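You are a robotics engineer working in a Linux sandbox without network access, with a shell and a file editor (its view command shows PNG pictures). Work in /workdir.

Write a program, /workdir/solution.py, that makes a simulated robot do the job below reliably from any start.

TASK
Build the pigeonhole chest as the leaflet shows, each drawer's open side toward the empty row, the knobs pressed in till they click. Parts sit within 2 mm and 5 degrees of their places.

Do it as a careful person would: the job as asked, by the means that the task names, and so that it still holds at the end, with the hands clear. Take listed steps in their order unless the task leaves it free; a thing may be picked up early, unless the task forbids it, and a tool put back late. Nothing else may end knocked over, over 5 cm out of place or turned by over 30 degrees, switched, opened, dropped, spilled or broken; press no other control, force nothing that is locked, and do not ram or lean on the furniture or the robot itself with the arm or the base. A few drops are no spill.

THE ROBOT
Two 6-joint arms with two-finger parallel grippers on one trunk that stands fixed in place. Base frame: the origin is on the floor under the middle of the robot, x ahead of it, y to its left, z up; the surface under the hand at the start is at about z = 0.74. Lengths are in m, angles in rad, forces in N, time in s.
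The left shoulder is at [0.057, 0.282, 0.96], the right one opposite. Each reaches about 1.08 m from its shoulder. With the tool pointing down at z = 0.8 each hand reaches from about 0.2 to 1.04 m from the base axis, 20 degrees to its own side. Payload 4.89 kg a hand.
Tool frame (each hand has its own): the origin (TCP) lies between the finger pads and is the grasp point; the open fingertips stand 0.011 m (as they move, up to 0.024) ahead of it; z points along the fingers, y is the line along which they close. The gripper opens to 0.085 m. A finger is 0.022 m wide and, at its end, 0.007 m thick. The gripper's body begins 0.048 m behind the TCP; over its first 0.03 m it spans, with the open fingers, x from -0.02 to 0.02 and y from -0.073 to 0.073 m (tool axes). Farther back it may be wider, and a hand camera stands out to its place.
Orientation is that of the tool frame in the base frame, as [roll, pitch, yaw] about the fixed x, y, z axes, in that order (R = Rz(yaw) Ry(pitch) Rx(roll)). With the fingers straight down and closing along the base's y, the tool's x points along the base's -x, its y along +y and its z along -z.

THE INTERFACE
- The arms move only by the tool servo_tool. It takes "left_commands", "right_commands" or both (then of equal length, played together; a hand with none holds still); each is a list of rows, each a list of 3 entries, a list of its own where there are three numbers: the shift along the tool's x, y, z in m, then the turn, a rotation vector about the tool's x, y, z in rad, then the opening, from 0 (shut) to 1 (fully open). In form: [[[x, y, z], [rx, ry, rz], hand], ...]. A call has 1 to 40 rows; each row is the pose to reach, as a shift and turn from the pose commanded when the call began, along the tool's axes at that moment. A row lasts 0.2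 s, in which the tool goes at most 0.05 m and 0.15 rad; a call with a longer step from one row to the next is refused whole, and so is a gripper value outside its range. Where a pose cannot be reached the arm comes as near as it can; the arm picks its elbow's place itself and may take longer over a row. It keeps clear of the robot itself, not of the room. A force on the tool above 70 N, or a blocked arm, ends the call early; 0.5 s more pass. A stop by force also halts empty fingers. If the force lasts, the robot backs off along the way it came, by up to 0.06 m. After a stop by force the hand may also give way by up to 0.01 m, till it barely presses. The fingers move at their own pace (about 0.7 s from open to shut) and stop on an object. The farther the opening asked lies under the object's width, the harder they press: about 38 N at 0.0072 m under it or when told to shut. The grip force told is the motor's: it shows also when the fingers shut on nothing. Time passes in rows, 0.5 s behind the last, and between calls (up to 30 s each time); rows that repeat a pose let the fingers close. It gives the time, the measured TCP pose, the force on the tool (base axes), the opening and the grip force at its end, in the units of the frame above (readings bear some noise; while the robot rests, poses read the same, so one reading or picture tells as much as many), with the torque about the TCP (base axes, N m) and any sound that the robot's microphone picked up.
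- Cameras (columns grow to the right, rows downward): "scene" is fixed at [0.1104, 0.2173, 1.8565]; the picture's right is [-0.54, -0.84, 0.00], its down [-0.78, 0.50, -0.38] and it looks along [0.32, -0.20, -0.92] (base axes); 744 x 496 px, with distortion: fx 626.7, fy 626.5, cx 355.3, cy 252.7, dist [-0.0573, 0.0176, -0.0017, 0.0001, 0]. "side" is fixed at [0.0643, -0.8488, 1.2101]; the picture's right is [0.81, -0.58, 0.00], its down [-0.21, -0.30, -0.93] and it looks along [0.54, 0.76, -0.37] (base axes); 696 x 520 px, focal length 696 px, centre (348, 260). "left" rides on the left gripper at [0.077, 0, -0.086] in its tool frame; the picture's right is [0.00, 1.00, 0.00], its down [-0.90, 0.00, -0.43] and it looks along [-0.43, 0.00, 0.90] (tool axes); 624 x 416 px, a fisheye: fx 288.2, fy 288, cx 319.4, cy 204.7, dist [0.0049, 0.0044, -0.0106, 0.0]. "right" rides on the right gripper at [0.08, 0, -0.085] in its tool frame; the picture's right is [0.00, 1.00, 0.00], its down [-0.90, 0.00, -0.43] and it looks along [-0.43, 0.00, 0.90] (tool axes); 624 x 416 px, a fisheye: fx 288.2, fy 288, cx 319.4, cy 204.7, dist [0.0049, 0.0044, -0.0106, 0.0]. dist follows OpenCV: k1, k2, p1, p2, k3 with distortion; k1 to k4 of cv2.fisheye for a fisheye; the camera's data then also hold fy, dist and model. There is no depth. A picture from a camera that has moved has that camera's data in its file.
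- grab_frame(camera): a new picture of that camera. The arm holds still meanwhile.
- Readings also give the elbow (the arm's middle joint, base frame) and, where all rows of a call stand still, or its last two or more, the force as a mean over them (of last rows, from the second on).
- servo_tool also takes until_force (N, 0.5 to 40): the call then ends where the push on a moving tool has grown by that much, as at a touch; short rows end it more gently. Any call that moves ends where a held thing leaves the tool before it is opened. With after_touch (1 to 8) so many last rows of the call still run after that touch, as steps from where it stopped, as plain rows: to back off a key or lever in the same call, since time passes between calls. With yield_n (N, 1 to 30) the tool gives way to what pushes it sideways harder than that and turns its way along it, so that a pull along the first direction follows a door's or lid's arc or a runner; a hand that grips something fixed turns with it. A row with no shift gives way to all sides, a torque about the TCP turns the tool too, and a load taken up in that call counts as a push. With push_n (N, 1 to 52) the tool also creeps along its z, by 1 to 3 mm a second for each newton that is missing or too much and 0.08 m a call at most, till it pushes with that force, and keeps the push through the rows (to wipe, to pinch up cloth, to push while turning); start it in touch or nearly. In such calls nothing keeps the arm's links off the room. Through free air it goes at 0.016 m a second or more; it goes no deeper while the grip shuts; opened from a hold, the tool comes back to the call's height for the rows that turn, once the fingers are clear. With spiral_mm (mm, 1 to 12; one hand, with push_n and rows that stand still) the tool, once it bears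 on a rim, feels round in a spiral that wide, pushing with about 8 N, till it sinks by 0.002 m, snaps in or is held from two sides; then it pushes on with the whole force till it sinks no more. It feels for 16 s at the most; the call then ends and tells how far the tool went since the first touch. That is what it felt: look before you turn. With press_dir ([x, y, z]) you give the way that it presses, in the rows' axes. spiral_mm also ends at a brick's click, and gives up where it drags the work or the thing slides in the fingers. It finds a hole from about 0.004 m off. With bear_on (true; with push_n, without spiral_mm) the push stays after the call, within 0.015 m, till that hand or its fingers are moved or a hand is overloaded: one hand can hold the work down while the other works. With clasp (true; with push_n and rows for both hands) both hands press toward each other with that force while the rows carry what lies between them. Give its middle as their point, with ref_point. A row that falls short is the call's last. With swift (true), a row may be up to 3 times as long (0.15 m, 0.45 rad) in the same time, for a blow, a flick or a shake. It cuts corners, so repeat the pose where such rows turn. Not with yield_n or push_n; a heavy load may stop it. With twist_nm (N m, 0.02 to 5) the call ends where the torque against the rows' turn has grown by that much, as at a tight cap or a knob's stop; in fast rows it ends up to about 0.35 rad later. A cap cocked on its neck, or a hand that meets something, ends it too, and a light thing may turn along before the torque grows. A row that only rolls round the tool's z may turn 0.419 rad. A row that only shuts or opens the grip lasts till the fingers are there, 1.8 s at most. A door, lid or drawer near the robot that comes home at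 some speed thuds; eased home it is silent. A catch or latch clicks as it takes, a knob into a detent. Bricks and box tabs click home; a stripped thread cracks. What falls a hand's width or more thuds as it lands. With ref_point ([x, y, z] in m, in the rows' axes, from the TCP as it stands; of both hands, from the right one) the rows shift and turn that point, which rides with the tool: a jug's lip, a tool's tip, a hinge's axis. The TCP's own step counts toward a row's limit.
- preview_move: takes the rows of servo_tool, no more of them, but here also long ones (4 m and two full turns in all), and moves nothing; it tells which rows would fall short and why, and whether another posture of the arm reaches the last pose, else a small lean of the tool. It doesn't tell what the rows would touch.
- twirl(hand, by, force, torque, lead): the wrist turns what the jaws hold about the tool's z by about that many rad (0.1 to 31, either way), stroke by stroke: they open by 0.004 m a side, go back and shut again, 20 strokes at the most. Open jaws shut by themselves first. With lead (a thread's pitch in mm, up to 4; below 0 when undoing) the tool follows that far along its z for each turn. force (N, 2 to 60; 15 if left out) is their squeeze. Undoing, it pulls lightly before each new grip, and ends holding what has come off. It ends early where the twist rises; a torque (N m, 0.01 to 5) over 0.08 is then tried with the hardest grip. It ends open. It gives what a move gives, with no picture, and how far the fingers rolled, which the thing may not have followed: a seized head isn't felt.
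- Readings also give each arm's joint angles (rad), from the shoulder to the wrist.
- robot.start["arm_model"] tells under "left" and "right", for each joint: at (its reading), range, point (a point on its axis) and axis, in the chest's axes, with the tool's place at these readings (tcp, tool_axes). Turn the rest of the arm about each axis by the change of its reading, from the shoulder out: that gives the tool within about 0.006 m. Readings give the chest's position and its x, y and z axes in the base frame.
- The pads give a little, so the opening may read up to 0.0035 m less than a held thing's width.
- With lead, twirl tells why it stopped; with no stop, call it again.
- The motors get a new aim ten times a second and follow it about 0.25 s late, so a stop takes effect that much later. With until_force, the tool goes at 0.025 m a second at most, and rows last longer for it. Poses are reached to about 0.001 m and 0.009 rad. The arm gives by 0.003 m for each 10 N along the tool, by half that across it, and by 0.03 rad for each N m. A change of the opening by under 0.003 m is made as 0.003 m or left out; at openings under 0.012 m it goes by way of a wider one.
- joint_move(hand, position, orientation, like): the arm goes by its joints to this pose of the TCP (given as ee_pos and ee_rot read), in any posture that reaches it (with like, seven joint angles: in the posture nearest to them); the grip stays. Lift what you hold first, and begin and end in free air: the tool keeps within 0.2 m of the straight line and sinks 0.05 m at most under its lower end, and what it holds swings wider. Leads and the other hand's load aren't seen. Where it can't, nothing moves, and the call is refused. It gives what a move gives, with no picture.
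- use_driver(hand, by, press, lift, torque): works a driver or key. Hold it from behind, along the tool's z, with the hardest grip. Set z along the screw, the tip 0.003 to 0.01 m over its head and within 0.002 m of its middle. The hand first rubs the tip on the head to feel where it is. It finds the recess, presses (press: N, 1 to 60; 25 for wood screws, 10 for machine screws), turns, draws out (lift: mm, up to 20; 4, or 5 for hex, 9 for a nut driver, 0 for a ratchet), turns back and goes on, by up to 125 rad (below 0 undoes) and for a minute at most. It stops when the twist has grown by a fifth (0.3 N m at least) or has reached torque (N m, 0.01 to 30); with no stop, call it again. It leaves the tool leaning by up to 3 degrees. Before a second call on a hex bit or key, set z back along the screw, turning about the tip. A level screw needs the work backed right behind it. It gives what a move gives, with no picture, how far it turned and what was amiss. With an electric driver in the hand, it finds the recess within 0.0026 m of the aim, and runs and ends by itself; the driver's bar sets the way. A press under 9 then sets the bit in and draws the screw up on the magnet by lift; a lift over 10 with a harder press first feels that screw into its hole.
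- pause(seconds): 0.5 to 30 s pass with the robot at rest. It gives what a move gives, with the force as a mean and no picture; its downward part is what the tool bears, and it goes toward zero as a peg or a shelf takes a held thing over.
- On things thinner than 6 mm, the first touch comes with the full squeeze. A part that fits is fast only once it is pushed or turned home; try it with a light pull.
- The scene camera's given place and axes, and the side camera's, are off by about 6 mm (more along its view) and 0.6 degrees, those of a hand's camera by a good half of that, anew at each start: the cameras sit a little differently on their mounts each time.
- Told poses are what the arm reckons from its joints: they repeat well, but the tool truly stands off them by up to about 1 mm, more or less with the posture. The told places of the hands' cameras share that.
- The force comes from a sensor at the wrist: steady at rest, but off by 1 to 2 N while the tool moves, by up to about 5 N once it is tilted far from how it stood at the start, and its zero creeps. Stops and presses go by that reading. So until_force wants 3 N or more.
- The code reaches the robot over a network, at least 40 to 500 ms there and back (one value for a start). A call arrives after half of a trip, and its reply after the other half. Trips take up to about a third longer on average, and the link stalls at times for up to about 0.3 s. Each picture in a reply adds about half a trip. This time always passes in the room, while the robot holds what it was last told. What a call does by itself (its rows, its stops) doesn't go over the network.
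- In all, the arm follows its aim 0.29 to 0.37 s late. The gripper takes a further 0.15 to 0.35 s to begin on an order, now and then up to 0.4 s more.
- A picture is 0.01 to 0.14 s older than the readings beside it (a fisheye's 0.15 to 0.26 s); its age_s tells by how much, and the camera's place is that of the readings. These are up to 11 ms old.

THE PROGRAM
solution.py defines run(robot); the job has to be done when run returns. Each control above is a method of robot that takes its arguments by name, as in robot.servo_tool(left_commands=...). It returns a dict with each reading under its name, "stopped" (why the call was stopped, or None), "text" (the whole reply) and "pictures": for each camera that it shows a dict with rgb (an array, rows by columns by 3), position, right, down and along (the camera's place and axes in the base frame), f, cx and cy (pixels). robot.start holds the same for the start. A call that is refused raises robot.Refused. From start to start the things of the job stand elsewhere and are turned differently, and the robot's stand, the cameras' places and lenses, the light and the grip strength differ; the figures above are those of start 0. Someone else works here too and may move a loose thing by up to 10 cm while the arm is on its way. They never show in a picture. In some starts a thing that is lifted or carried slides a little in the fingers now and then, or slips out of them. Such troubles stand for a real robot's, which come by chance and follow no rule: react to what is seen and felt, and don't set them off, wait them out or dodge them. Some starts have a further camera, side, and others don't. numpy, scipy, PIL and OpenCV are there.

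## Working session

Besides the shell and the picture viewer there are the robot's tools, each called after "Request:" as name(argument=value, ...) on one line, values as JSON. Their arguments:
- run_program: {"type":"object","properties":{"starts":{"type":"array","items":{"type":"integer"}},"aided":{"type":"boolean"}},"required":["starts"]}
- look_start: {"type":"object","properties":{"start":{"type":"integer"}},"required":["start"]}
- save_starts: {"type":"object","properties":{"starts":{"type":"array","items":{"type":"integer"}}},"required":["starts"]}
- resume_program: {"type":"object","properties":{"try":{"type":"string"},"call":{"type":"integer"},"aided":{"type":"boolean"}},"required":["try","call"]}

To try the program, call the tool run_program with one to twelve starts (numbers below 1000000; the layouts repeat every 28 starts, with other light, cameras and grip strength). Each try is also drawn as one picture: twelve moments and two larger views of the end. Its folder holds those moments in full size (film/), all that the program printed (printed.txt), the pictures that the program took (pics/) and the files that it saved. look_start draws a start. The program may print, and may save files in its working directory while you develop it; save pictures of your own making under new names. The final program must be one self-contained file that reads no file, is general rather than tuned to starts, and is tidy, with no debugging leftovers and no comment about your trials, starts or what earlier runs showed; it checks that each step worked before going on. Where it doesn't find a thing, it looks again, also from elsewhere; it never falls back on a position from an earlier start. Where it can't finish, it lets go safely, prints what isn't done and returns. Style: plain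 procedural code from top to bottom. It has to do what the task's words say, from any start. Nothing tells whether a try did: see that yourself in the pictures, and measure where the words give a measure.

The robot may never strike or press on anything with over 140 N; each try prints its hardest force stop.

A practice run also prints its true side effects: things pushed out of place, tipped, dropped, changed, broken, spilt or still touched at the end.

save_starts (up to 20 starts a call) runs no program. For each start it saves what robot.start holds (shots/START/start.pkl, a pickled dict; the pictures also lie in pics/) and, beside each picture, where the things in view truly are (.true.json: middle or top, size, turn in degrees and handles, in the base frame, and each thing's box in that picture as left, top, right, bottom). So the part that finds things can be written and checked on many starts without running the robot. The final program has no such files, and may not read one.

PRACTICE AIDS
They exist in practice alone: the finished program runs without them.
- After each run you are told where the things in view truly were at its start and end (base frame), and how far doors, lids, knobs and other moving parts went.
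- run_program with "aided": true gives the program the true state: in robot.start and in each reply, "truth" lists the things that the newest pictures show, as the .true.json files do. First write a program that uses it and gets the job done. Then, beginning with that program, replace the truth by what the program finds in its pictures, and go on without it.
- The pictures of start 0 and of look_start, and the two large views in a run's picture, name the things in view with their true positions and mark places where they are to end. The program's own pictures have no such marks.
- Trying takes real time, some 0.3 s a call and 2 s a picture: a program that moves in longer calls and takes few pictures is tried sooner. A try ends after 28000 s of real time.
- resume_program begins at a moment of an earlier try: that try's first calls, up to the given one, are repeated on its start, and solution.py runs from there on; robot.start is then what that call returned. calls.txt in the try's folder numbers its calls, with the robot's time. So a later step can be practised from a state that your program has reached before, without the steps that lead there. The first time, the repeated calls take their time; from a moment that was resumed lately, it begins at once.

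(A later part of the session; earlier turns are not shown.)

View /workdir/v/a.png

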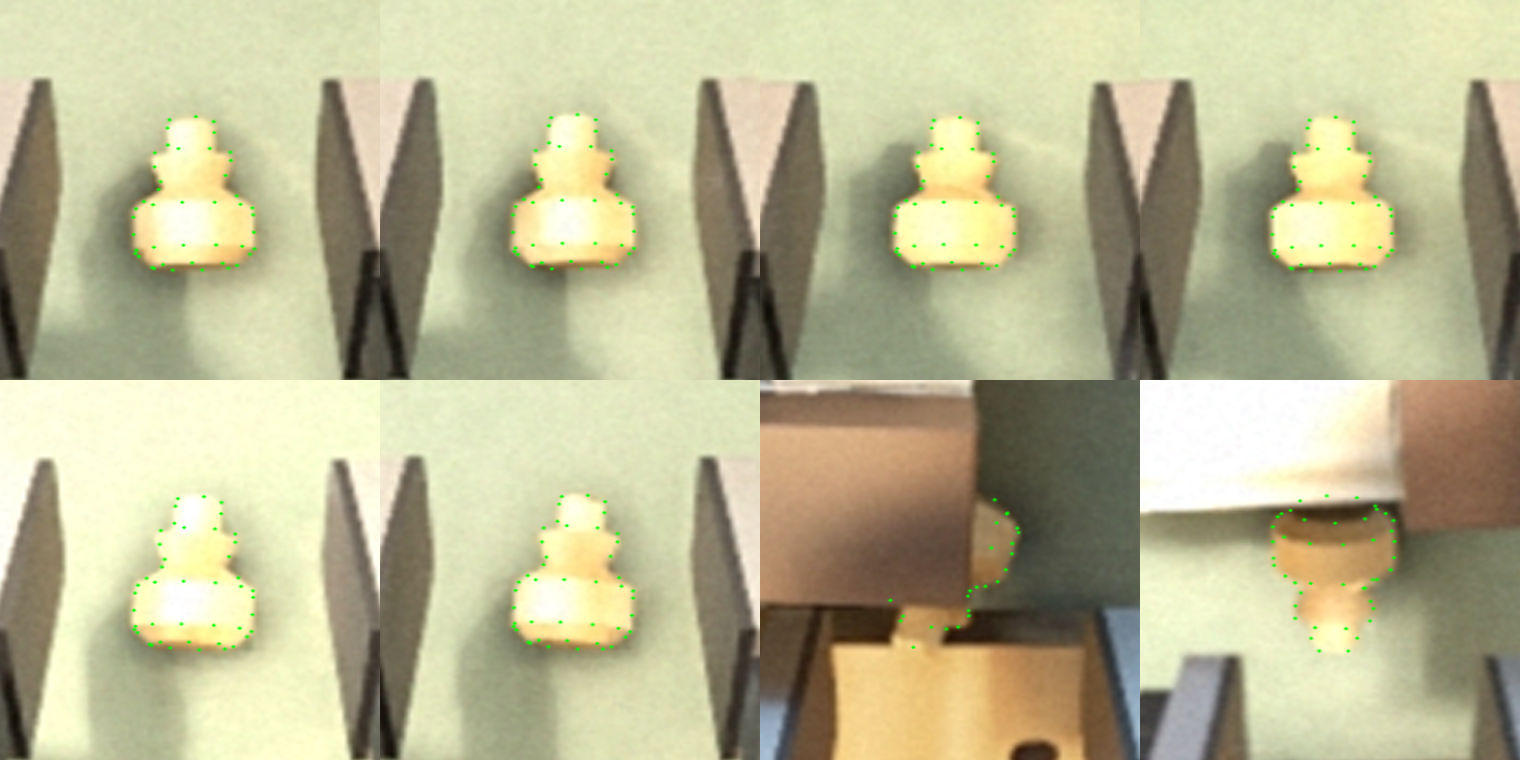

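```bash
cd /workdir && wc -l src/*.py && cat src/a_head.py src/b_move.py
```

```text
   90 src/a_head.py
  149 src/b_move.py
  147 src/c_shapes.py
  363 src/d_see.py
  324 src/e_scene.py
  260 src/f_work.py
  285 src/g_fit.py
 1618 total
"""Builds the pigeonhole chest: shelves, uprights, edge strips, drawers, knobs."""
from functools import lru_cache
from itertools import product

import cv2
import numpy as np
from scipy.ndimage import gaussian_filter1d
from scipy.optimize import least_squares
from scipy.spatial import ConvexHull
from scipy.spatial.transform import Rotation

TABLE = 0.74
UP = np.array([0.0, 0.0, 1.0])
HANDS = ("left", "right")
SHOULDER = {"left": np.array([0.06, 0.42, 0.96]), "right": np.array([0.06, -0.42, 0.96])}
FULL_OPENING = 0.085

state = {}


class GiveUp(Exception):
    """The job cannot go on."""


class Mishap(Exception):
    """A step went wrong, and can be tried again after a new look."""


class Rethink(Exception):
    """A close look calls for another plan."""


# ---------------------------------------------------------------- poses (4 x 4 matrices)

def turn(vector):
    return Rotation.from_rotvec(vector).as_matrix()


def pose(place=(0, 0, 0), vector=(0, 0, 0)):
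    T = np.eye(4)
    T[:3, :3], T[:3, 3] = turn(vector), place
    return T


def flat(x, y, z, yaw=0.0):
    return pose((x, y, z), (0, 0, yaw))


def inv(T):
    return np.linalg.inv(T)


def carry(T, points):
    return np.asarray(points, float) @ T[:3, :3].T + T[:3, 3]


def twist(T):
    """The six numbers that pose() makes T of."""
    return np.r_[T[:3, 3], Rotation.from_matrix(T[:3, :3]).as_rotvec()]


def yaw_of(T):
    """The turn about the vertical, told by the y axis, which suits a leaning hand as well."""
    return np.arctan2(-T[0, 1], T[1, 1])


def wrap(angle):
    return (angle + np.pi) % (2 * np.pi) - np.pi


def gap(A, B):
    """The level distance between two poses."""
    return np.linalg.norm(A[:2, 3] - B[:2, 3])


def level_frame(T):
    return flat(*T[:3, 3], yaw_of(T))


def raised(T, dz):
    return pose((0, 0, dz)) @ T


def half_turns(T):
    return [T, T @ flat(0, 0, 0, np.pi)]


def tool(place, yaw, lean=0.0):
    """A hand pointing down, its camera looking toward yaw; a lean above 0 swings the fingers that way."""
    return pose(place, (0, 0, yaw)) @ pose(vector=(0, np.pi - lean, 0))


# ---------------------------------------------------------------- moving

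def take_readings(reply):
    state["read"] = reply
    state["heard"] += reply["text"].partition("heard:")[2].partition("\n")[0]
    return reply


def reading(hand, name):
    return np.array(state["read"][hand + "_" + name], float)


def measured(hand):
    T = pose(reading(hand, "ee_pos"))
    T[:3, :3] = Rotation.from_euler("xyz", reading(hand, "ee_rot")).as_matrix()
    return T


def heading(hand, place):
    """The direction of the arm's plane when the wrist stands over a place."""
    dx, dy = place[:2] - SHOULDER[hand][:2]
    side = np.arcsin(min(0.133 / np.hypot(dx, dy), 1.0))
    return np.arctan2(dy, dx) + (side if hand == "left" else -side)


def wrist_of(T):
    return T[:3, 3] - 0.242 * T[:3, 2]


def wrist_turn(hand, T):
    """About how far the last joint stands from the middle of its range."""
    return wrap(yaw_of(T) - heading(hand, wrist_of(T)))


def first_wrist_joint(hand, T):
    a = heading(hand, wrist_of(T))
    across = np.array([-np.sin(a), np.cos(a), 0.0])
    axis = np.cross(T[:3, 2], across)
    return wrist_of(T) - 0.1 * axis / np.linalg.norm(axis) + across * (0.133 if hand == "left" else -0.133)


def slack(hand, T):
    """How much reach the arm has left at a pose, in m."""
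    return 0.817 - np.linalg.norm(first_wrist_joint(hand, T) - SHOULDER[hand])


def reachable(hand, T):
    """Whether the arm is neither stretched out nor folded up at a pose, nor its last joint at an end."""
    unfolded = np.linalg.norm((first_wrist_joint(hand, T) - SHOULDER[hand])[:2]) > 0.17
    return unfolded and slack(hand, T) > 0.012 and abs(wrist_turn(hand, T)) < 2.85


def arm_balls(hand, T):
    """Balls along the arm when the tool is at a pose: the middle and the radius of each."""
    shoulder, joint, a = SHOULDER[hand], first_wrist_joint(hand, T), heading(hand, wrist_of(T))
    inward = 0.135 * np.array([np.sin(a), -np.cos(a), 0.0]) * (1 if hand == "left" else -1)
    span = np.linalg.norm(joint - shoulder)
    bend = np.arccos(min((0.425 ** 2 - 0.392 ** 2 + span ** 2) / (2 * 0.425 * span), 1.0))
    elbow = shoulder + turn(bend * np.array([np.sin(a), -np.cos(a), 0.0])) @ (joint - shoulder) * 0.425 / span
    chain = [shoulder, shoulder + inward, elbow + inward, elbow, joint, joint + inward, wrist_of(T)]
    chain += list(carry(T, [(0, 0, -0.1), (0.08, 0, -0.1), (0, 0, -0.07), (0, 0, 0.01)]))
    balls = np.c_[chain, (0.08, 0.085, 0.075, 0.07, 0.06, 0.06, 0.06, 0.055, 0.035, 0.07, 0.03)]
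    return np.linspace(balls[:-1], balls[1:], 7).reshape(-1, 4)


def apart(hand, T, other):
    """How far an arm at a pose stays from the other arm's balls."""
    own = arm_balls(hand, T)
    return (np.linalg.norm(own[:, None, :3] - other[:, :3], axis=2) - own[:, 3:] - other[:, 3]).min()


def within_reach(hand, T):
    """The pose, drawn toward the shoulder or pushed away from it as far as it has to be."""
    for _ in range(6):
        a = heading(hand, wrist_of(T))
        ahead = np.array([np.cos(a), np.sin(a), 0.0])
        near = (first_wrist_joint(hand, T) - SHOULDER[hand]) @ ahead
        T = pose(ahead * (max(0.16 - near, 0) - max(0.015 - slack(hand, T), 0))) @ T
    return T


def leaned_to_reach(hand, T):
    """The pose, leaned outward about the grasp point as far as it has to be."""
    a = heading(hand, T[:3, 3])
    for _ in range(30):
        if slack(hand, T) > 0.011:
            break
        T = T.copy()
        T[:3, :3] = turn(0.02 * np.array([np.sin(a), -np.cos(a), 0.0])) @ T[:3, :3]
    return T


def line(hand, A, B, step=0.04):
    """Poses from A to B, turning the way round that the last joint allows."""
    yaws = [heading(hand, wrist_of(T)) + wrist_turn(hand, T) for T in (A, B)]
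    if gap(A, B) < 0.02 and abs(wrap(yaws[1] - yaws[0])) < 0.3:
        yaws[1] = yaws[0] + wrap(yaws[1] - yaws[0])
    rest = [turn((0, 0, -yaw)) @ T[:3, :3] for yaw, T in zip(yaws, (A, B))]
    swing = Rotation.from_matrix(rest[0].T @ rest[1]).as_rotvec()
    angle = np.hypot(yaws[1] - yaws[0], np.linalg.norm(swing))
    count = int(max(np.linalg.norm(B[:3, 3] - A[:3, 3]) / step, angle / min(0.11, 10 * step))) + 1
    poses = []
    for t in np.arange(1, count + 1) / count:
        T = pose(A[:3, 3] + t * (B[:3, 3] - A[:3, 3]), (0, 0, yaws[0] + t * (yaws[1] - yaws[0])))
        T[:3, :3] = T[:3, :3] @ rest[0] @ turn(t * swing)
        poses.append(T)
    return poses


def play(hand, poses, **options):
    """Sends poses as rows. Returns why the arm stopped early, or None."""
    for first in range(0, len(poses), 40):
        back = inv(state["aim"][hand])
        part = poses[first:first + 40]
        rows = [twist(back @ T) for T in part]
        rows = [[row[:3].tolist(), row[3:].tolist(), state["grip"][hand] / FULL_OPENING] for row in rows]
        reply = take_readings(state["robot"].servo_tool(**{hand + "_commands": rows}, **options))
        now = measured(hand)
        off = np.abs(twist(inv(now) @ part[-1]))
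        free = np.linalg.norm(reading(hand, "wrist_force")) < 2.0
        drifted = free and (off[:3].max() > 0.0015 or off[3:].max() > 0.012)
        state["aim"][hand] = now if reply["stopped"] or drifted or "push_n" in options or "out of reach" in reply["text"] else part[-1]
        if reply["stopped"] or ("out of reach" in reply["text"] and off[:3].max() > 0.004):
            return reply["stopped"] or "out of reach"
    return None


def move(hand, *goals, step=0.04, rest=0, **options):
    """Straight lines through the goals, then so many rows at rest."""
    poses, last = [], state["aim"][hand]
    for goal in goals:
        goal = leaned_to_reach(hand, goal)
        poses += line(hand, last, goal, step)
        last = goal
    return play(hand, poses + [last] * rest, **options)


def set_grip(hand, width):
    """Asks for an opening, waits for the fingers and returns the opening they have."""
    state["grip"][hand] = float(np.clip(width, 0.0, FULL_OPENING))
    play(hand, [state["aim"][hand]] * 3)
    return float(reading(hand, "grip_width"))


def fingertip(width):
    """How far the fingertips stand ahead of the grasp point at an opening."""
    return np.sqrt(0.0572 ** 2 - (width / 2 - 0.0062) ** 2) - 0.0328
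```

```bash
cd /workdir && cat src/c_shapes.py src/d_see.py
```

```text
# ---------------------------------------------------------------- shapes (given in mm, kept in m)

def box(x, y, z):
    """Low and high corner; a single number is a half width."""
    return np.array([a if isinstance(a, tuple) else (-a, a) for a in (x, y, z)], float).T / 1000


def edge(a, b, spacing=3.0):
    """Points along an edge, each with the edge's direction."""
    a, b = np.array(a, float), np.array(b, float)
    length = np.linalg.norm(b - a)
    count = max(int(length / spacing), 1)
    t = (np.arange(count)[:, None] + 1) / (count + 1)
    return np.hstack([(a + t * (b - a)) / 1000, np.tile((b - a) / length, (count, 1))])


def frame(x, y, z, spacing=3.0):
    corners = [(-x, -y, z), (x, -y, z), (x, y, z), (-x, y, z)]
    return [edge(corners[k - 1], corners[k], spacing) for k in range(4)]


def posts(x, y, low, high, spacing=5.0):
    return [edge((i * x, j * y, low), (i * x, j * y, high), spacing) for i in (-1, 1) for j in (-1, 1)]


def ring(x, y, z, radius, count=12):
    a = np.arange(count) * 2 * np.pi / count
    points = np.c_[x + radius * np.cos(a), y + radius * np.sin(a), z + 0 * a] / 1000
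    return np.c_[points, np.sin(a), -np.cos(a), 0 * a]


def depth_in(boxes, points):
    """How deep points lie in the nearest box; below 0 outside."""
    q = np.abs(points[:, None] - boxes.mean(1)) - (boxes[:, 1] - boxes[:, 0]) / 2
    return -(np.linalg.norm(np.maximum(q, 0), axis=2) + np.minimum(q.max(2), 0)).min(1)


def case_shape():
    boxes = [box(108, 99, (0, 6)), box(108, (86, 99), (0, 76)), box((95, 108), 99, (0, 76))]
    boxes += [box(x, (81, 86), (0, 76)) for x in (27.5, (34.5, 108), (-108, -34.5))]
    boxes += [box((90, 95), y, (0, 76)) for y in (24.5, (31.5, 99), (-99, -31.5))]
    boxes += [box((x - 3, x + 3), (87, 93), (76, 85)) for x in (-75, 75)]
    edges = frame(108, 99, 76, 4.0) + posts(108, 99, 0, 76)
    for s in (-1, 1):
        edges += [edge((a, s * 81, 76), (b, s * 81, 76), 4.0) for a, b in ((-90, -34.5), (-27.5, 27.5), (34.5, 90))]
        edges += [edge((s * 90, a, 76), (s * 90, b, 76), 4.0) for a, b in ((-81, -31.5), (-24.5, 24.5), (31.5, 81))]
    for side in (-3.5, 3.5):
        edges += posts(31 + side, 81, 30, 76, 8.0) + posts(90, 28 + side, 30, 76, 8.0)
    return boxes + [-b[::-1] * (1, 1, -1) for b in boxes], edges


def board_shape(half, slot, slot_z):
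    solid_z = (0, 35) if slot_z[0] else (35, 70)
    spans = ((-half, -slot - 3.5), (3.5 - slot, slot - 3.5), (slot + 3.5, half))
    boxes = [box(half, 3, solid_z)] + [box(x, 3, (0, 70)) for x in spans]
    edges = []
    for a, b in spans if slot_z[0] else [(-half, half)]:
        edges += [e + ((a + b) / 2000, 0, 0, 0, 0, 0) for e in frame((b - a) / 2, 3, 70, 2.0)]
    for a, b in [(-half, half)] if slot_z[0] else spans:
        edges += [edge((a, y, 0), (b, y, 0), 3.0) for y in (-3, 3)]
    return boxes, edges + posts(half, 3, 0, 70) + posts(slot - 3.5, 3, *slot_z) + posts(slot + 3.5, 3, *slot_z)


def strip_shape():
    edges = frame(108, 9, 10) + frame(108, 9, 0, 6.0) + [ring(x, 0, 10, 3.6) for x in (-75, 75)]
    return [box(108, 9, (0, 10))], edges


def drawer_shape():
    edges = frame(27.5, 24.5, 70) + frame(27.5, 24.5, 62) + posts(27.5, 24.5, 2, 70) + [ring(0, 0, 70, 4.2)]
    return [box(27.5, 24.5, (0, 70))], edges


def lying_shape(half_width, height):
    """A drawer that lies with its front toward x."""
    plate = [edge((27, half_width, height), (27, -half_width, height))] + posts(27, half_width, 2, height)[2:]
    return [box(35, half_width, (0, height))], frame(35, half_width, height) + posts(35, half_width, 2, height) + plate


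def overturned_shape():
    """A drawer that stands on its front."""
    return [box(24.5, 27.5, (0, 70))], frame(24.5, 27.5, 70) + frame(24.5, 27.5, 8) + posts(24.5, 27.5, 2, 70)


def block_shape():
    holes = [ring(x, y, 14, 4.5) for x in (-48, 0, 48) for y in (-24, 24)]
    return [box(75, 45, (0, 14))], frame(75, 45, 14) + holes


def rack_shape():
    return [box(55, 85, (0, 25))], [edge((-55, y, 25), (55, y, 25)) for y in (-85, 85)]


def easel_shape():
    """The leaflet on its stand: the origin is the middle of its foot, and it leans back along x."""
    boxes = [box((k * 15.7, 192), 213, (0, k * 25.2 + 25.2)) for k in range(10)]
    sides = [edge((-1, y, 2), (156, y, 254), 10) for y in (-210, 210)]
    return boxes, [edge((-1, 210, 2), (-1, -210, 2), 6)] + sides


KNOB_PROFILE = np.array([(-7, 0), (-7, 7), (-4, 10), (4, 10), (9, 5), (15, 7), (15, 4), (22, 4), (22, 0)]) / 1000


def knob_shape():
    """The origin is the middle of the head; x points to the peg. The edges are its outline from above."""
    corners = [(1000 * u, -1000 * r, 0) for u, r in KNOB_PROFILE[1:-1]]
    corners += [(u, -r, 0) for u, r, _ in corners[::-1]]
    boxes = [box((-7, 4), 7, 7), box((4, 15), 4, 4), box((15, 22), 2.8, 2.8)]
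    return boxes, [edge(corners[k - 1], corners[k], 1.5) for k in range(len(corners))]


def finish(boxes, edges):
    """A shape. Its mark, by which it is searched for, are the level edges as high as the first one."""
    edges = np.vstack(edges)
    mark = edges[(np.abs(edges[:, 2] - edges[0, 2]) < 1e-6) & (edges[:, 5] == 0)]
    return {"boxes": np.array([np.sort(b, axis=0) for b in boxes]), "edges": edges, "mark": mark}


SHAPES = {
    "case": finish(*case_shape()),
    "shelf": finish(*board_shape(94, 31, (35, 70))),
    "upright": finish(*board_shape(85, 28, (0, 35))),
    "strip": finish(*strip_shape()),
    "drawer": finish(*drawer_shape()),
    "drawer on its back": finish(*lying_shape(27.5, 49)),
    "drawer on its side": finish(*lying_shape(24.5, 55)),
    "drawer on its front": finish(*overturned_shape()),
    "knob": finish(*knob_shape()),
    "block": finish(*block_shape()),
    "rack": finish(*rack_shape()),
    "easel": finish(*easel_shape()),
}


def gripper_boxes(width):
    """The gripper at an opening, in the tool frame."""
    g, tip = 500 * width, 1000 * fingertip(width)
    knuckle = 62 + 11 * width / FULL_OPENING
    side = [box(11, (g, g + 8), (tip - 6, tip)), box(11, (g, g + 13), (tip - 44, tip - 6)),
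            box(14, (g, g + 31), (tip - 56, tip - 44)), box(20, (g / 2 + 4, g + 20), (tip - 66, tip - 46)),
            box(15, (g / 2 + 4, (g + 31 + knuckle) / 2), (tip - 72, tip - 56)),
            box(20, (g / 4 + 4, knuckle), (-100, tip - 72))]
    body = [box(20, 38, (-100, -63)), box(38, 38, (-160, -90)),
            box((60, 97), 22, (-118, -80)), box((-58, -30), 22, (-110, -78))]
    return np.array(side + [np.sort(b * (1, -1, 1), axis=0) for b in side] + body)


# ---------------------------------------------------------------- pictures

REDNESS = np.float32([1, -1.6, 0.6])    # of the logarithms of red, green and blue; wood has more than the table


def camera_pose(picture):
    T = pose(picture["position"])
    T[:3, :3] = Rotation.from_matrix(np.array([picture[a] for a in ("right", "down", "along")]).T).as_matrix()
    return T


def make_view(hand, picture, grippers):
    rgb = np.asarray(picture["rgb"], np.float32)
    logs = np.log(cv2.GaussianBlur(rgb, (0, 0), 0.8) + 4)
    told = camera_pose(picture)
    view = dict(picture, hand=hand, grippers=grippers, told=told, tool=told @ inv(state["mount"][hand]),
                light=(rgb / 255) ** 1.6, logs=logs, red=logs @ REDNESS)
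    red, seen, _ = from_above(view, view["red"], TABLE, told[:3, 3], 0.3, 0.005)
    return dict(view, table_red=np.percentile(red[seen > 0], 15) if seen.any() else 0.0)


def eye(view):
    return view["told"] @ state["mount_error"][view["hand"]]


def pixels(view, points):
    """Where points, given in the camera's frame, show in the fisheye picture."""
    r = np.hypot(points[..., 0], points[..., 1]) + 1e-12
    t = np.arctan2(r, points[..., 2])
    scale = t * np.polyval(np.r_[view["dist"][::-1], 1.0], np.minimum(t, 1.2) ** 2) / r
    return np.stack([view["cx"] + view["f"] * points[..., 0] * scale,
                     view["cy"] + view["fy"] * points[..., 1] * scale], -1)


def in_picture(view, uv, margin=4):
    rows, columns = view["red"].shape
    round_part = np.hypot(uv[..., 0] - view["cx"], uv[..., 1] - view["cy"]) < 1.03 * view["f"] - margin
    return round_part & (uv > margin).all(-1) & (uv < (columns - margin, rows - margin)).all(-1)


def sample(image, uv):
    uv = uv.astype(np.float32)
    return cv2.remap(image, uv[..., 0], uv[..., 1], cv2.INTER_LINEAR, borderMode=cv2.BORDER_REPLICATE)


def hidden(source, points, boxes, grow):
    """Which points a box hides from the source."""
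    ray = (points - source)[:, None]
    ray = np.where(np.abs(ray) < 1e-9, 1e-9, ray)
    a, b = (boxes[:, 0] - grow - source) / ray, (boxes[:, 1] + grow - source) / ray
    enter, leave = np.minimum(a, b).max(2), np.maximum(a, b).min(2)
    return ((enter < leave) & (enter < 1) & (enter > 0)).any(1)


def unhidden(view, points, things):
    """Which points (base frame) none of the things hides from the camera."""
    seen = np.ones(len(points), bool)
    for one in things:
        back = inv(one["pose"])
        seen[seen] = ~hidden((back @ eye(view))[:3, 3], carry(back, points[seen]), SHAPES[one["kind"]]["boxes"], -2e-4)
    return seen


def in_sight(view, points, things):
    """Which points (base frame) the picture shows, with the grippers and the things in the way."""
    seen = in_picture(view, pixels(view, carry(inv(eye(view)), points)))
    for hand, (T, opening) in view["grippers"].items():
        boxes = gripper_boxes(opening)[:-2 if hand == view["hand"] else None]
        seen[seen] = ~hidden((inv(T) @ eye(view))[:3, 3], carry(inv(T), points[seen]), boxes, (0.0015, 0.0005, 0.0015))
    return seen & unhidden(view, points, things)


# ---------------------------------------------------------------- fitting shapes to the edges in pictures

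def knob_edges(source):
    """The outline of a knob as seen from a point in its own frame and, from near by, its rims too."""
    across, side = np.hypot(*source[1:]), np.arctan2(source[2], source[1])
    edges = []
    for (u, r), (u2, r2) in zip(KNOB_PROFILE[1:-1], KNOB_PROFILE[2:]):
        if r != 0.005 and (u, r) != (0.015, 0.004):
            edges.append(ring(0, 0, 1000 * u, 1000 * r, int(3600 * r))[:, [2, 0, 1, 5, 3, 4]])
        grazing = (r + (r2 - r) * (source[0] - u) / (u2 - u)) / across if u2 > u else 1.0
        for a in side + np.arccos(grazing) * np.array([-1, 1]) if abs(grazing) < 1 else ():
            ends = [1000 * np.array([x, y * np.cos(a), y * np.sin(a)]) for x, y in ((u, r), (u2, r2))]
            edges.append(edge(*ends, 1.2))
    edges = np.vstack(edges)
    back = source - edges[:, :3]
    back /= np.linalg.norm(back, axis=1, keepdims=True)
    behind = 0.025 if np.linalg.norm(source) > 0.21 else 0.0
    path = edges[:, None, :3] + np.arange(-behind, 0.025, 0.0005)[:, None] * back[:, None]
    radius = np.interp(path[..., 0], *KNOB_PROFILE.T, left=0, right=0)
    return edges[(np.hypot(path[..., 1], path[..., 2]) > radius - 0.00015).all(1)]


def outline(view, parts, others, whole=False):
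    """The edge points of some parts that a picture shows (or would show whole), in the frame of the first part."""
    edges = []
    for part in parts:
        own, T = SHAPES[part["kind"]]["edges"], inv(parts[0]["pose"]) @ part["pose"]
        if part["kind"] == "knob":
            own = knob_edges((inv(part["pose"]) @ eye(view))[:3, 3])
        edges.append(np.hstack([carry(T, own[:, :3]), own[:, 3:] @ T[:3, :3].T]))
    edges = np.vstack(edges)
    points = carry(parts[0]["pose"], edges[:, :3])
    return edges[unhidden(view, points, parts) if whole else in_sight(view, points, parts + others)]


def crossings(view, edges, T, reach):
    """For edge points posed in the camera's frame: pixels, normals, and the contrast along each normal."""
    uv = pixels(view, carry(T, edges[:, :3]))
    along = pixels(view, carry(T, edges[:, :3] + 1e-4 * edges[:, 3:])) - uv
    along /= np.linalg.norm(along, axis=1, keepdims=True) + 1e-12
    normal = along[:, ::-1] * (-1, 1)
    steps = np.arange(-4 * reach - 3, 4 * reach + 4) / 4
    centre = uv[:, None] + steps[:, None] * normal[:, None]
    light = sum(sample(view["light"], centre + k * along[:, None]) for k in (-1, 0, 1)) / 3
    level = gaussian_filter1d(light.sum(2), 20, axis=1, mode="nearest")[:, 3:-3]
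    return uv, normal, np.linalg.norm(light[:, 6:] - light[:, :-6], axis=2) / (level + 0.05) ** 0.6


def nearest_edge(contrast, reach):
    """How many pixels off the best edge lies on each normal, and how far to trust it."""
    steps = np.arange(-4 * reach, 4 * reach + 1) / 4
    peaks = np.pad((contrast[:, 1:-1] >= contrast[:, :-2]) & (contrast[:, 1:-1] > contrast[:, 2:]), ((0, 0), (1, 1)))
    merit = peaks * contrast / (contrast + 0.15) * np.exp(-(steps / reach) ** 2)
    best = merit.argmax(1)
    top = contrast[np.arange(len(best)), best] * (merit.max(1) > 0)
    mass = np.maximum(contrast - 0.7 * top[:, None], 0) * (np.abs(steps - steps[best, None]) < 1.3)
    return mass @ steps / (mass.sum(1) + 1e-9), np.clip((top - 0.025) / 0.08, 0, 1)


def slopes(view, edges, posed, x, normal):
    """How many pixels each edge point moves along its normal for each of the unknowns."""
    shifted = [pixels(view, carry(posed(x + 1e-5 * e, view), edges[:, :3])) for e in np.eye(len(x) + 1)[:, 1:]]
    return np.stack([((uv - shifted[0]) * normal).sum(1) / 1e-5 for uv in shifted[1:]], 1)


def sweep(sights, posed, x, spans):
    """The unknowns, among all within the spans, that lay the most edge points on edges."""
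    rates = [slopes(v, e, posed, x, crossings(v, e, posed(x, v), 1)[1]) for v, e in sights]
    pace = 1.3 / (np.sqrt((np.vstack(rates) ** 2).mean(0)) + 1e-9)
    axes = [np.linspace(-s, s, 2 * min(int(np.ceil(s / p)), 14) + 1) for s, p in zip(spans, pace)]
    trials = np.stack(np.meshgrid(*axes), -1).reshape(-1, len(x))
    votes = np.zeros(len(trials))
    for (view, edges), rate in zip(sights, rates):
        reach = int(min((np.abs(rate) @ spans).max(), 60)) + 2
        contrast = crossings(view, edges, posed(x, view), reach)[2]
        merit = gaussian_filter1d(contrast / (contrast + 0.1), 2, axis=1)
        for row, r in zip(merit, rate):
            votes += row[np.clip(4 * (trials @ r + reach) + 0.5, 0, 8 * reach).astype(int)]
    votes *= 1 - 0.02 * ((trials / (spans + 1e-9)) ** 2).sum(1)
    return x + trials[votes.argmax()]


def polish(sights, posed, x, spread, reaches=(4, 3, 2, 2)):
    """Refines the unknowns. Also returns the share of the edge points that then lie on an edge."""
    for reach in reaches:
        rates, offs, trusts = [], [], []
        for view, edges in sights:
            _, normal, contrast = crossings(view, edges, posed(x, view), reach)
            off, trust = nearest_edge(contrast, reach)
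            rates, offs, trusts = rates + [slopes(view, edges, posed, x, normal)], offs + [off], trusts + [trust]
        rate, off, trust = np.vstack(rates), np.concatenate(offs), np.concatenate(trusts)
        step = np.zeros(len(x))
        for scale in np.geomspace(reach, reach / 5, 6):
            weight = trust / (1 + ((off - rate @ step) / scale) ** 2)
            step = np.linalg.solve(rate.T * weight @ rate + np.diag(spread ** -2.0),
                                   rate.T * weight @ off - x / spread ** 2)
        x = x + step
    on_edge = np.minimum(2 * trust, 1) * (np.abs(off - rate @ step) < 0.8)
    return x, float(np.mean(np.minimum(on_edge, np.minimum(np.roll(on_edge, 1), np.roll(on_edge, 2)))))


def fit(views, parts, others, spans, spread):
    """The first part's pose that suits the pictures, and how well. Spans and spread go by its own axes."""
    T, quality = parts[0]["pose"], 0.0
    spans, spread = np.array(spans, float), np.array(spread, float)
    sights = [(view, outline(view, parts, others)) for view in views]
    sights = [(view, edges) for view, edges in sights if len(edges) > 12]
    if not sights:
        return T, quality

    def posed(x, view):
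        return inv(eye(view)) @ T @ pose(x[:3], x[3:])

    x = sweep(sights, posed, np.zeros(6), spans) if spans.any() else np.zeros(6)
    x, quality = polish(sights, posed, x, spread)
    return T @ pose(x[:3], x[3:]), quality


# ---------------------------------------------------------------- searching the table

def from_above(view, image, height, centre, half, cell):
    """A picture laid out on a level plane: rows go along x, columns along y. Also where it is valid."""
    xs, ys = (c + np.arange(-half, half + cell / 2, cell) for c in centre[:2])
    points = np.stack(np.broadcast_arrays(xs[:, None], ys[None], height), -1)
    uv = pixels(view, carry(inv(eye(view)), points))
    few = points[::4, ::4]
    seen = in_sight(view, few.reshape(-1, 3), []).reshape(few.shape[:2]).astype(np.uint8)
    seen = cv2.resize(cv2.erode(seen, np.ones((3, 3))), points.shape[1::-1], interpolation=cv2.INTER_NEAREST)
    return sample(image, uv), seen.astype(np.float32), points


def edge_field(logs):
    """Edge strength by twice the direction across the edge (two channels), and the rise in redness (two more)."""
    gx, gy = (cv2.Sobel(logs, cv2.CV_32F, k, 1 - k) / 8 for k in (0, 1))
    xx, yy, xy = (gx * gx).sum(2), (gy * gy).sum(2), (gx * gy).sum(2)
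    rise = np.dstack([gx @ REDNESS, gy @ REDNESS])
    return np.dstack([np.dstack([xx - yy, 2 * xy]) / (xx + yy + 0.003)[..., None],
                      rise / (np.linalg.norm(rise, axis=2, keepdims=True) + 0.02)])


def stencil(edges, yaw, cell):
    """Level edge points, which have the wood to their left, as a kernel for edge_field."""
    points = carry(flat(0, 0, 0, yaw), edges[:, :3])[:, :2] / cell
    size = int(np.abs(points).max()) + 4
    a = np.arctan2(edges[:, 4], edges[:, 3]) + yaw + np.pi / 2
    kernel = np.zeros((2 * size + 1, 2 * size + 1, 4), np.float32)
    np.add.at(kernel, tuple(np.round(points + size).astype(int).T),
              np.c_[np.cos(2 * a), np.sin(2 * a), np.cos(a), np.sin(a)])
    return cv2.GaussianBlur(kernel, (0, 0), 0.8) / len(edges)


def sightings(view, kind, base, centre, half, count):
    """The level poses at which a shape's mark shows best in a picture, the best first."""
    edges = SHAPES[kind]["mark"]
    size = np.linalg.norm(edges[:, :2], axis=1).max()
    cell = np.clip(size / 25, 0.0015, 0.003)
    widest = np.pi if kind in ("knob",) + LYING else 0.4 if kind == "easel" else np.pi / 2
    yaws = np.arange(-widest, widest, 2 * cell / size)
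    logs, seen, points = from_above(view, view["logs"], base + edges[0, 2], centre, half + size, cell)
    field = edge_field(logs) * seen[..., None]
    scores = []
    for yaw in yaws:
        kernel = stencil(edges, yaw, cell)
        scores.append(sum(cv2.filter2D(field[..., k], -1, kernel[..., k], borderType=cv2.BORDER_CONSTANT)
                          for k in range(2 if kind == "case" else 4)))
    which, score = np.argmax(scores, 0), np.max(scores, 0)
    score[np.abs(points[..., :2] - centre[:2]).max(2) > half] = 0
    rows, columns = np.nonzero((score == cv2.dilate(score, np.ones((9, 9)))) & (score > 0.08))
    order = np.argsort(-score[rows, columns])[:count]
    return [flat(*points[r, c, :2], base, yaws[which[r, c]]) for r, c in zip(rows[order], columns[order])]


def colours(view, points):
    return sample(view["logs"], pixels(view, carry(inv(eye(view)), points))[None])[0]


def redness(view, points, others):
    """How much redder than the table those points are that show."""
    shown = in_sight(view, points, others)
    return np.median(colours(view, points)[shown] @ REDNESS) - view["table_red"] if shown.any() else 0.0


def behind(source, points):
    """Where the rays through points meet the table."""
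    return source + (points - source) * (TABLE + 0.001 - source[2]) / (points[:, 2:] - source[2])


def thing(kind, T):
    return {"kind": kind, "pose": T}


def name(one):
    """What a thing is, however it lies."""
    return one["kind"].split()[0]


def overlap(one, others):
    """How far the middle line of a thing reaches into the footprints of the others."""
    ends = SHAPES[one["kind"]]["boxes"][:, :, 0]
    points = carry(one["pose"], np.outer(np.linspace(ends.min(), ends.max(), 9), (1, 0, 0)))
    depths = [-1.0]
    for other in others:
        corners = SHAPES[other["kind"]]["boxes"].reshape(-1, 3)
        footprint = np.array([[np.r_[corners.min(0)[:2], -1], np.r_[corners.max(0)[:2], 1]]])
        depths.append(depth_in(footprint, carry(inv(other["pose"]), points)).max())
    return max(depths)


def has_colour(view, one, others):
    """Whether a thing has the red or the pale wood where it should."""
    kind, top = one["kind"], SHAPES[one["kind"]]["mark"][:, :3]
    if kind in LYING:
        front, back = (redness(view, carry(one["pose"], top * (0.02, 0.8, 1) + (x, 0, 0)), others) for x in (0.031, -0.033))
        return front > max(0.11, back + 0.03)
    least, most = {"drawer": (0.11, 1), "strip": (0.13, 1), "drawer on its front": (0.02, 0.13)}.get(kind, (-1, 1))
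    return least < redness(view, carry(one["pose"], top * (0.7, 0.5, 1)), others) < most


def likeness(view, knob, others):
    """How well a patch of pale wood on the bare table fills a knob's outline, and no more than that."""
    T, source = knob["pose"], eye(view)[:3, 3]
    ray = T[:3, 3] - source
    axes = np.linalg.svd(ray[None])[2][1:]
    grid = np.array(list(product(np.arange(-0.03, 0.03, 0.002), repeat=2)))
    outside = np.min([np.linalg.norm(grid - u * axes @ T[:3, 0], axis=1) - r
                      for u, r in ((0.001, 0.0095), (0.012, 0.0058), (0.0185, 0.004))], axis=0)
    points = T[:3, 3] + grid @ axes
    inner, outer = points[outside < -0.0015], points[np.abs(outside - 0.0045) < 0.0015]
    shows, *bare = (in_sight(view, p, others) for p in (inner, behind(source, inner), behind(source, outer)))
    if shows.sum() < 20 or bare[1].sum() < 15:
        return 0.0
    inner, outer = inner[shows], outer[bare[1]]
    wood, table = (colours(view, p) @ (REDNESS + 0.06) for p in (inner, outer))
    step = np.median(wood) - np.median(table)
    divide = np.median(table) + 0.45 * step
    plausible = redness(view, inner, []) < 0.16 and redness(view, outer, []) < 0.09
    seen = min(shows.mean() / 0.8, 1) * min(0.6 + 0.6 * bare[0].mean(), 1) * min(0.5 + bare[1].mean(), 1)
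    return plausible * seen * (wood > divide).mean() * (table < divide).mean() * np.clip(step / 0.04 - 0.5, 0, 1)


def settle(views, one, others, span=0.004):
    """Fits a thing that rests on the table or in the rack."""
    kind, T = one["kind"], one["pose"]
    size = np.linalg.norm(SHAPES[kind]["mark"][:, :2], axis=1).max()
    spans = (span, 0.04 if kind == "easel" else span, 0, 0, 0, min(span / size, 0.3))
    spread = RESTING
    starts = [T, T @ flat(0, 0, 0, np.pi / 2)] if kind in ("drawer", "drawer on its front") else [T]
    if kind == "knob":
        spread = (0.01, 0.01, 0.0005, 0.001, 0.008, 0.2)
        starts = [flat(*T[:2, 3], TABLE + z, yaw_of(T)) @ pose(vector=(0, dip, 0)) for z, dip in KNOB_RESTS]
    T, quality = max((fit(views, [thing(kind, S)], others, spans, spread) for S in starts), key=lambda f: f[1])
    if kind == "knob":
        T, quality = fit(views, [thing(kind, T)], others, np.zeros(6), spread)
    return dict(thing(kind, T), quality=quality)


LYING = ("drawer on its back", "drawer on its side")
TIPPED = {"drawer on its back": "drawer", "drawer on its side": "drawer", "drawer on its front": "drawer on its back"}
KNOB_RESTS = ((0.01, 0.0), (0.0107, 0.267))
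RESTING = (0.01, 0.01, 0.0003, 0.002, 0.002, 0.1)
RACK_SLOTS = [pose((0, y, 0.006)) for y in (-0.06, -0.02, 0.02, 0.06)]


def judge(view, one, others, span=0.004):
    """A thing fitted to one picture, with its merit: how well it fits, less if much of it is hidden."""
    seen = settle([view], one, others, span)
    showing = len(outline(view, [seen], others)) / len(outline(view, [seen], [], whole=True))
    if one["kind"] == "knob":
        merit = likeness(view, seen, others) * min(0.6 + 0.6 * seen["quality"], 1)
    else:
        merit = seen["quality"] * min(showing / 0.7, 1) * has_colour(view, seen, others)
    return dict(seen, showing=showing, merit=merit * (0.9 if one["kind"] in LYING else 0.75 if one["kind"] in TIPPED else 1))


def distinct(found):
    """The surest of the finds that overlap, the surest first."""
    kept = []
    for one in sorted(found, key=lambda f: -f["merit"]):
        if one["merit"] > 0.35 and overlap(one, kept) < -0.002:
            kept.append(one)
    return kept


def search(views, kind, others, centre=None, half=0.24, count=12):
    """The things of a kind that the pictures show, around a place or under the cameras."""
    base = TABLE + {"shelf": 0.006, "upright": 0.006, "knob": 0.01}.get(kind, 0.0)
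    return distinct([judge(view, thing(kind, T), others) for view in views
                     for T in sightings(view, kind, base, eye(view)[:3, 3] if centre is None else centre, half, count)
                     if overlap(thing(kind, T), others) < 0.008])
```

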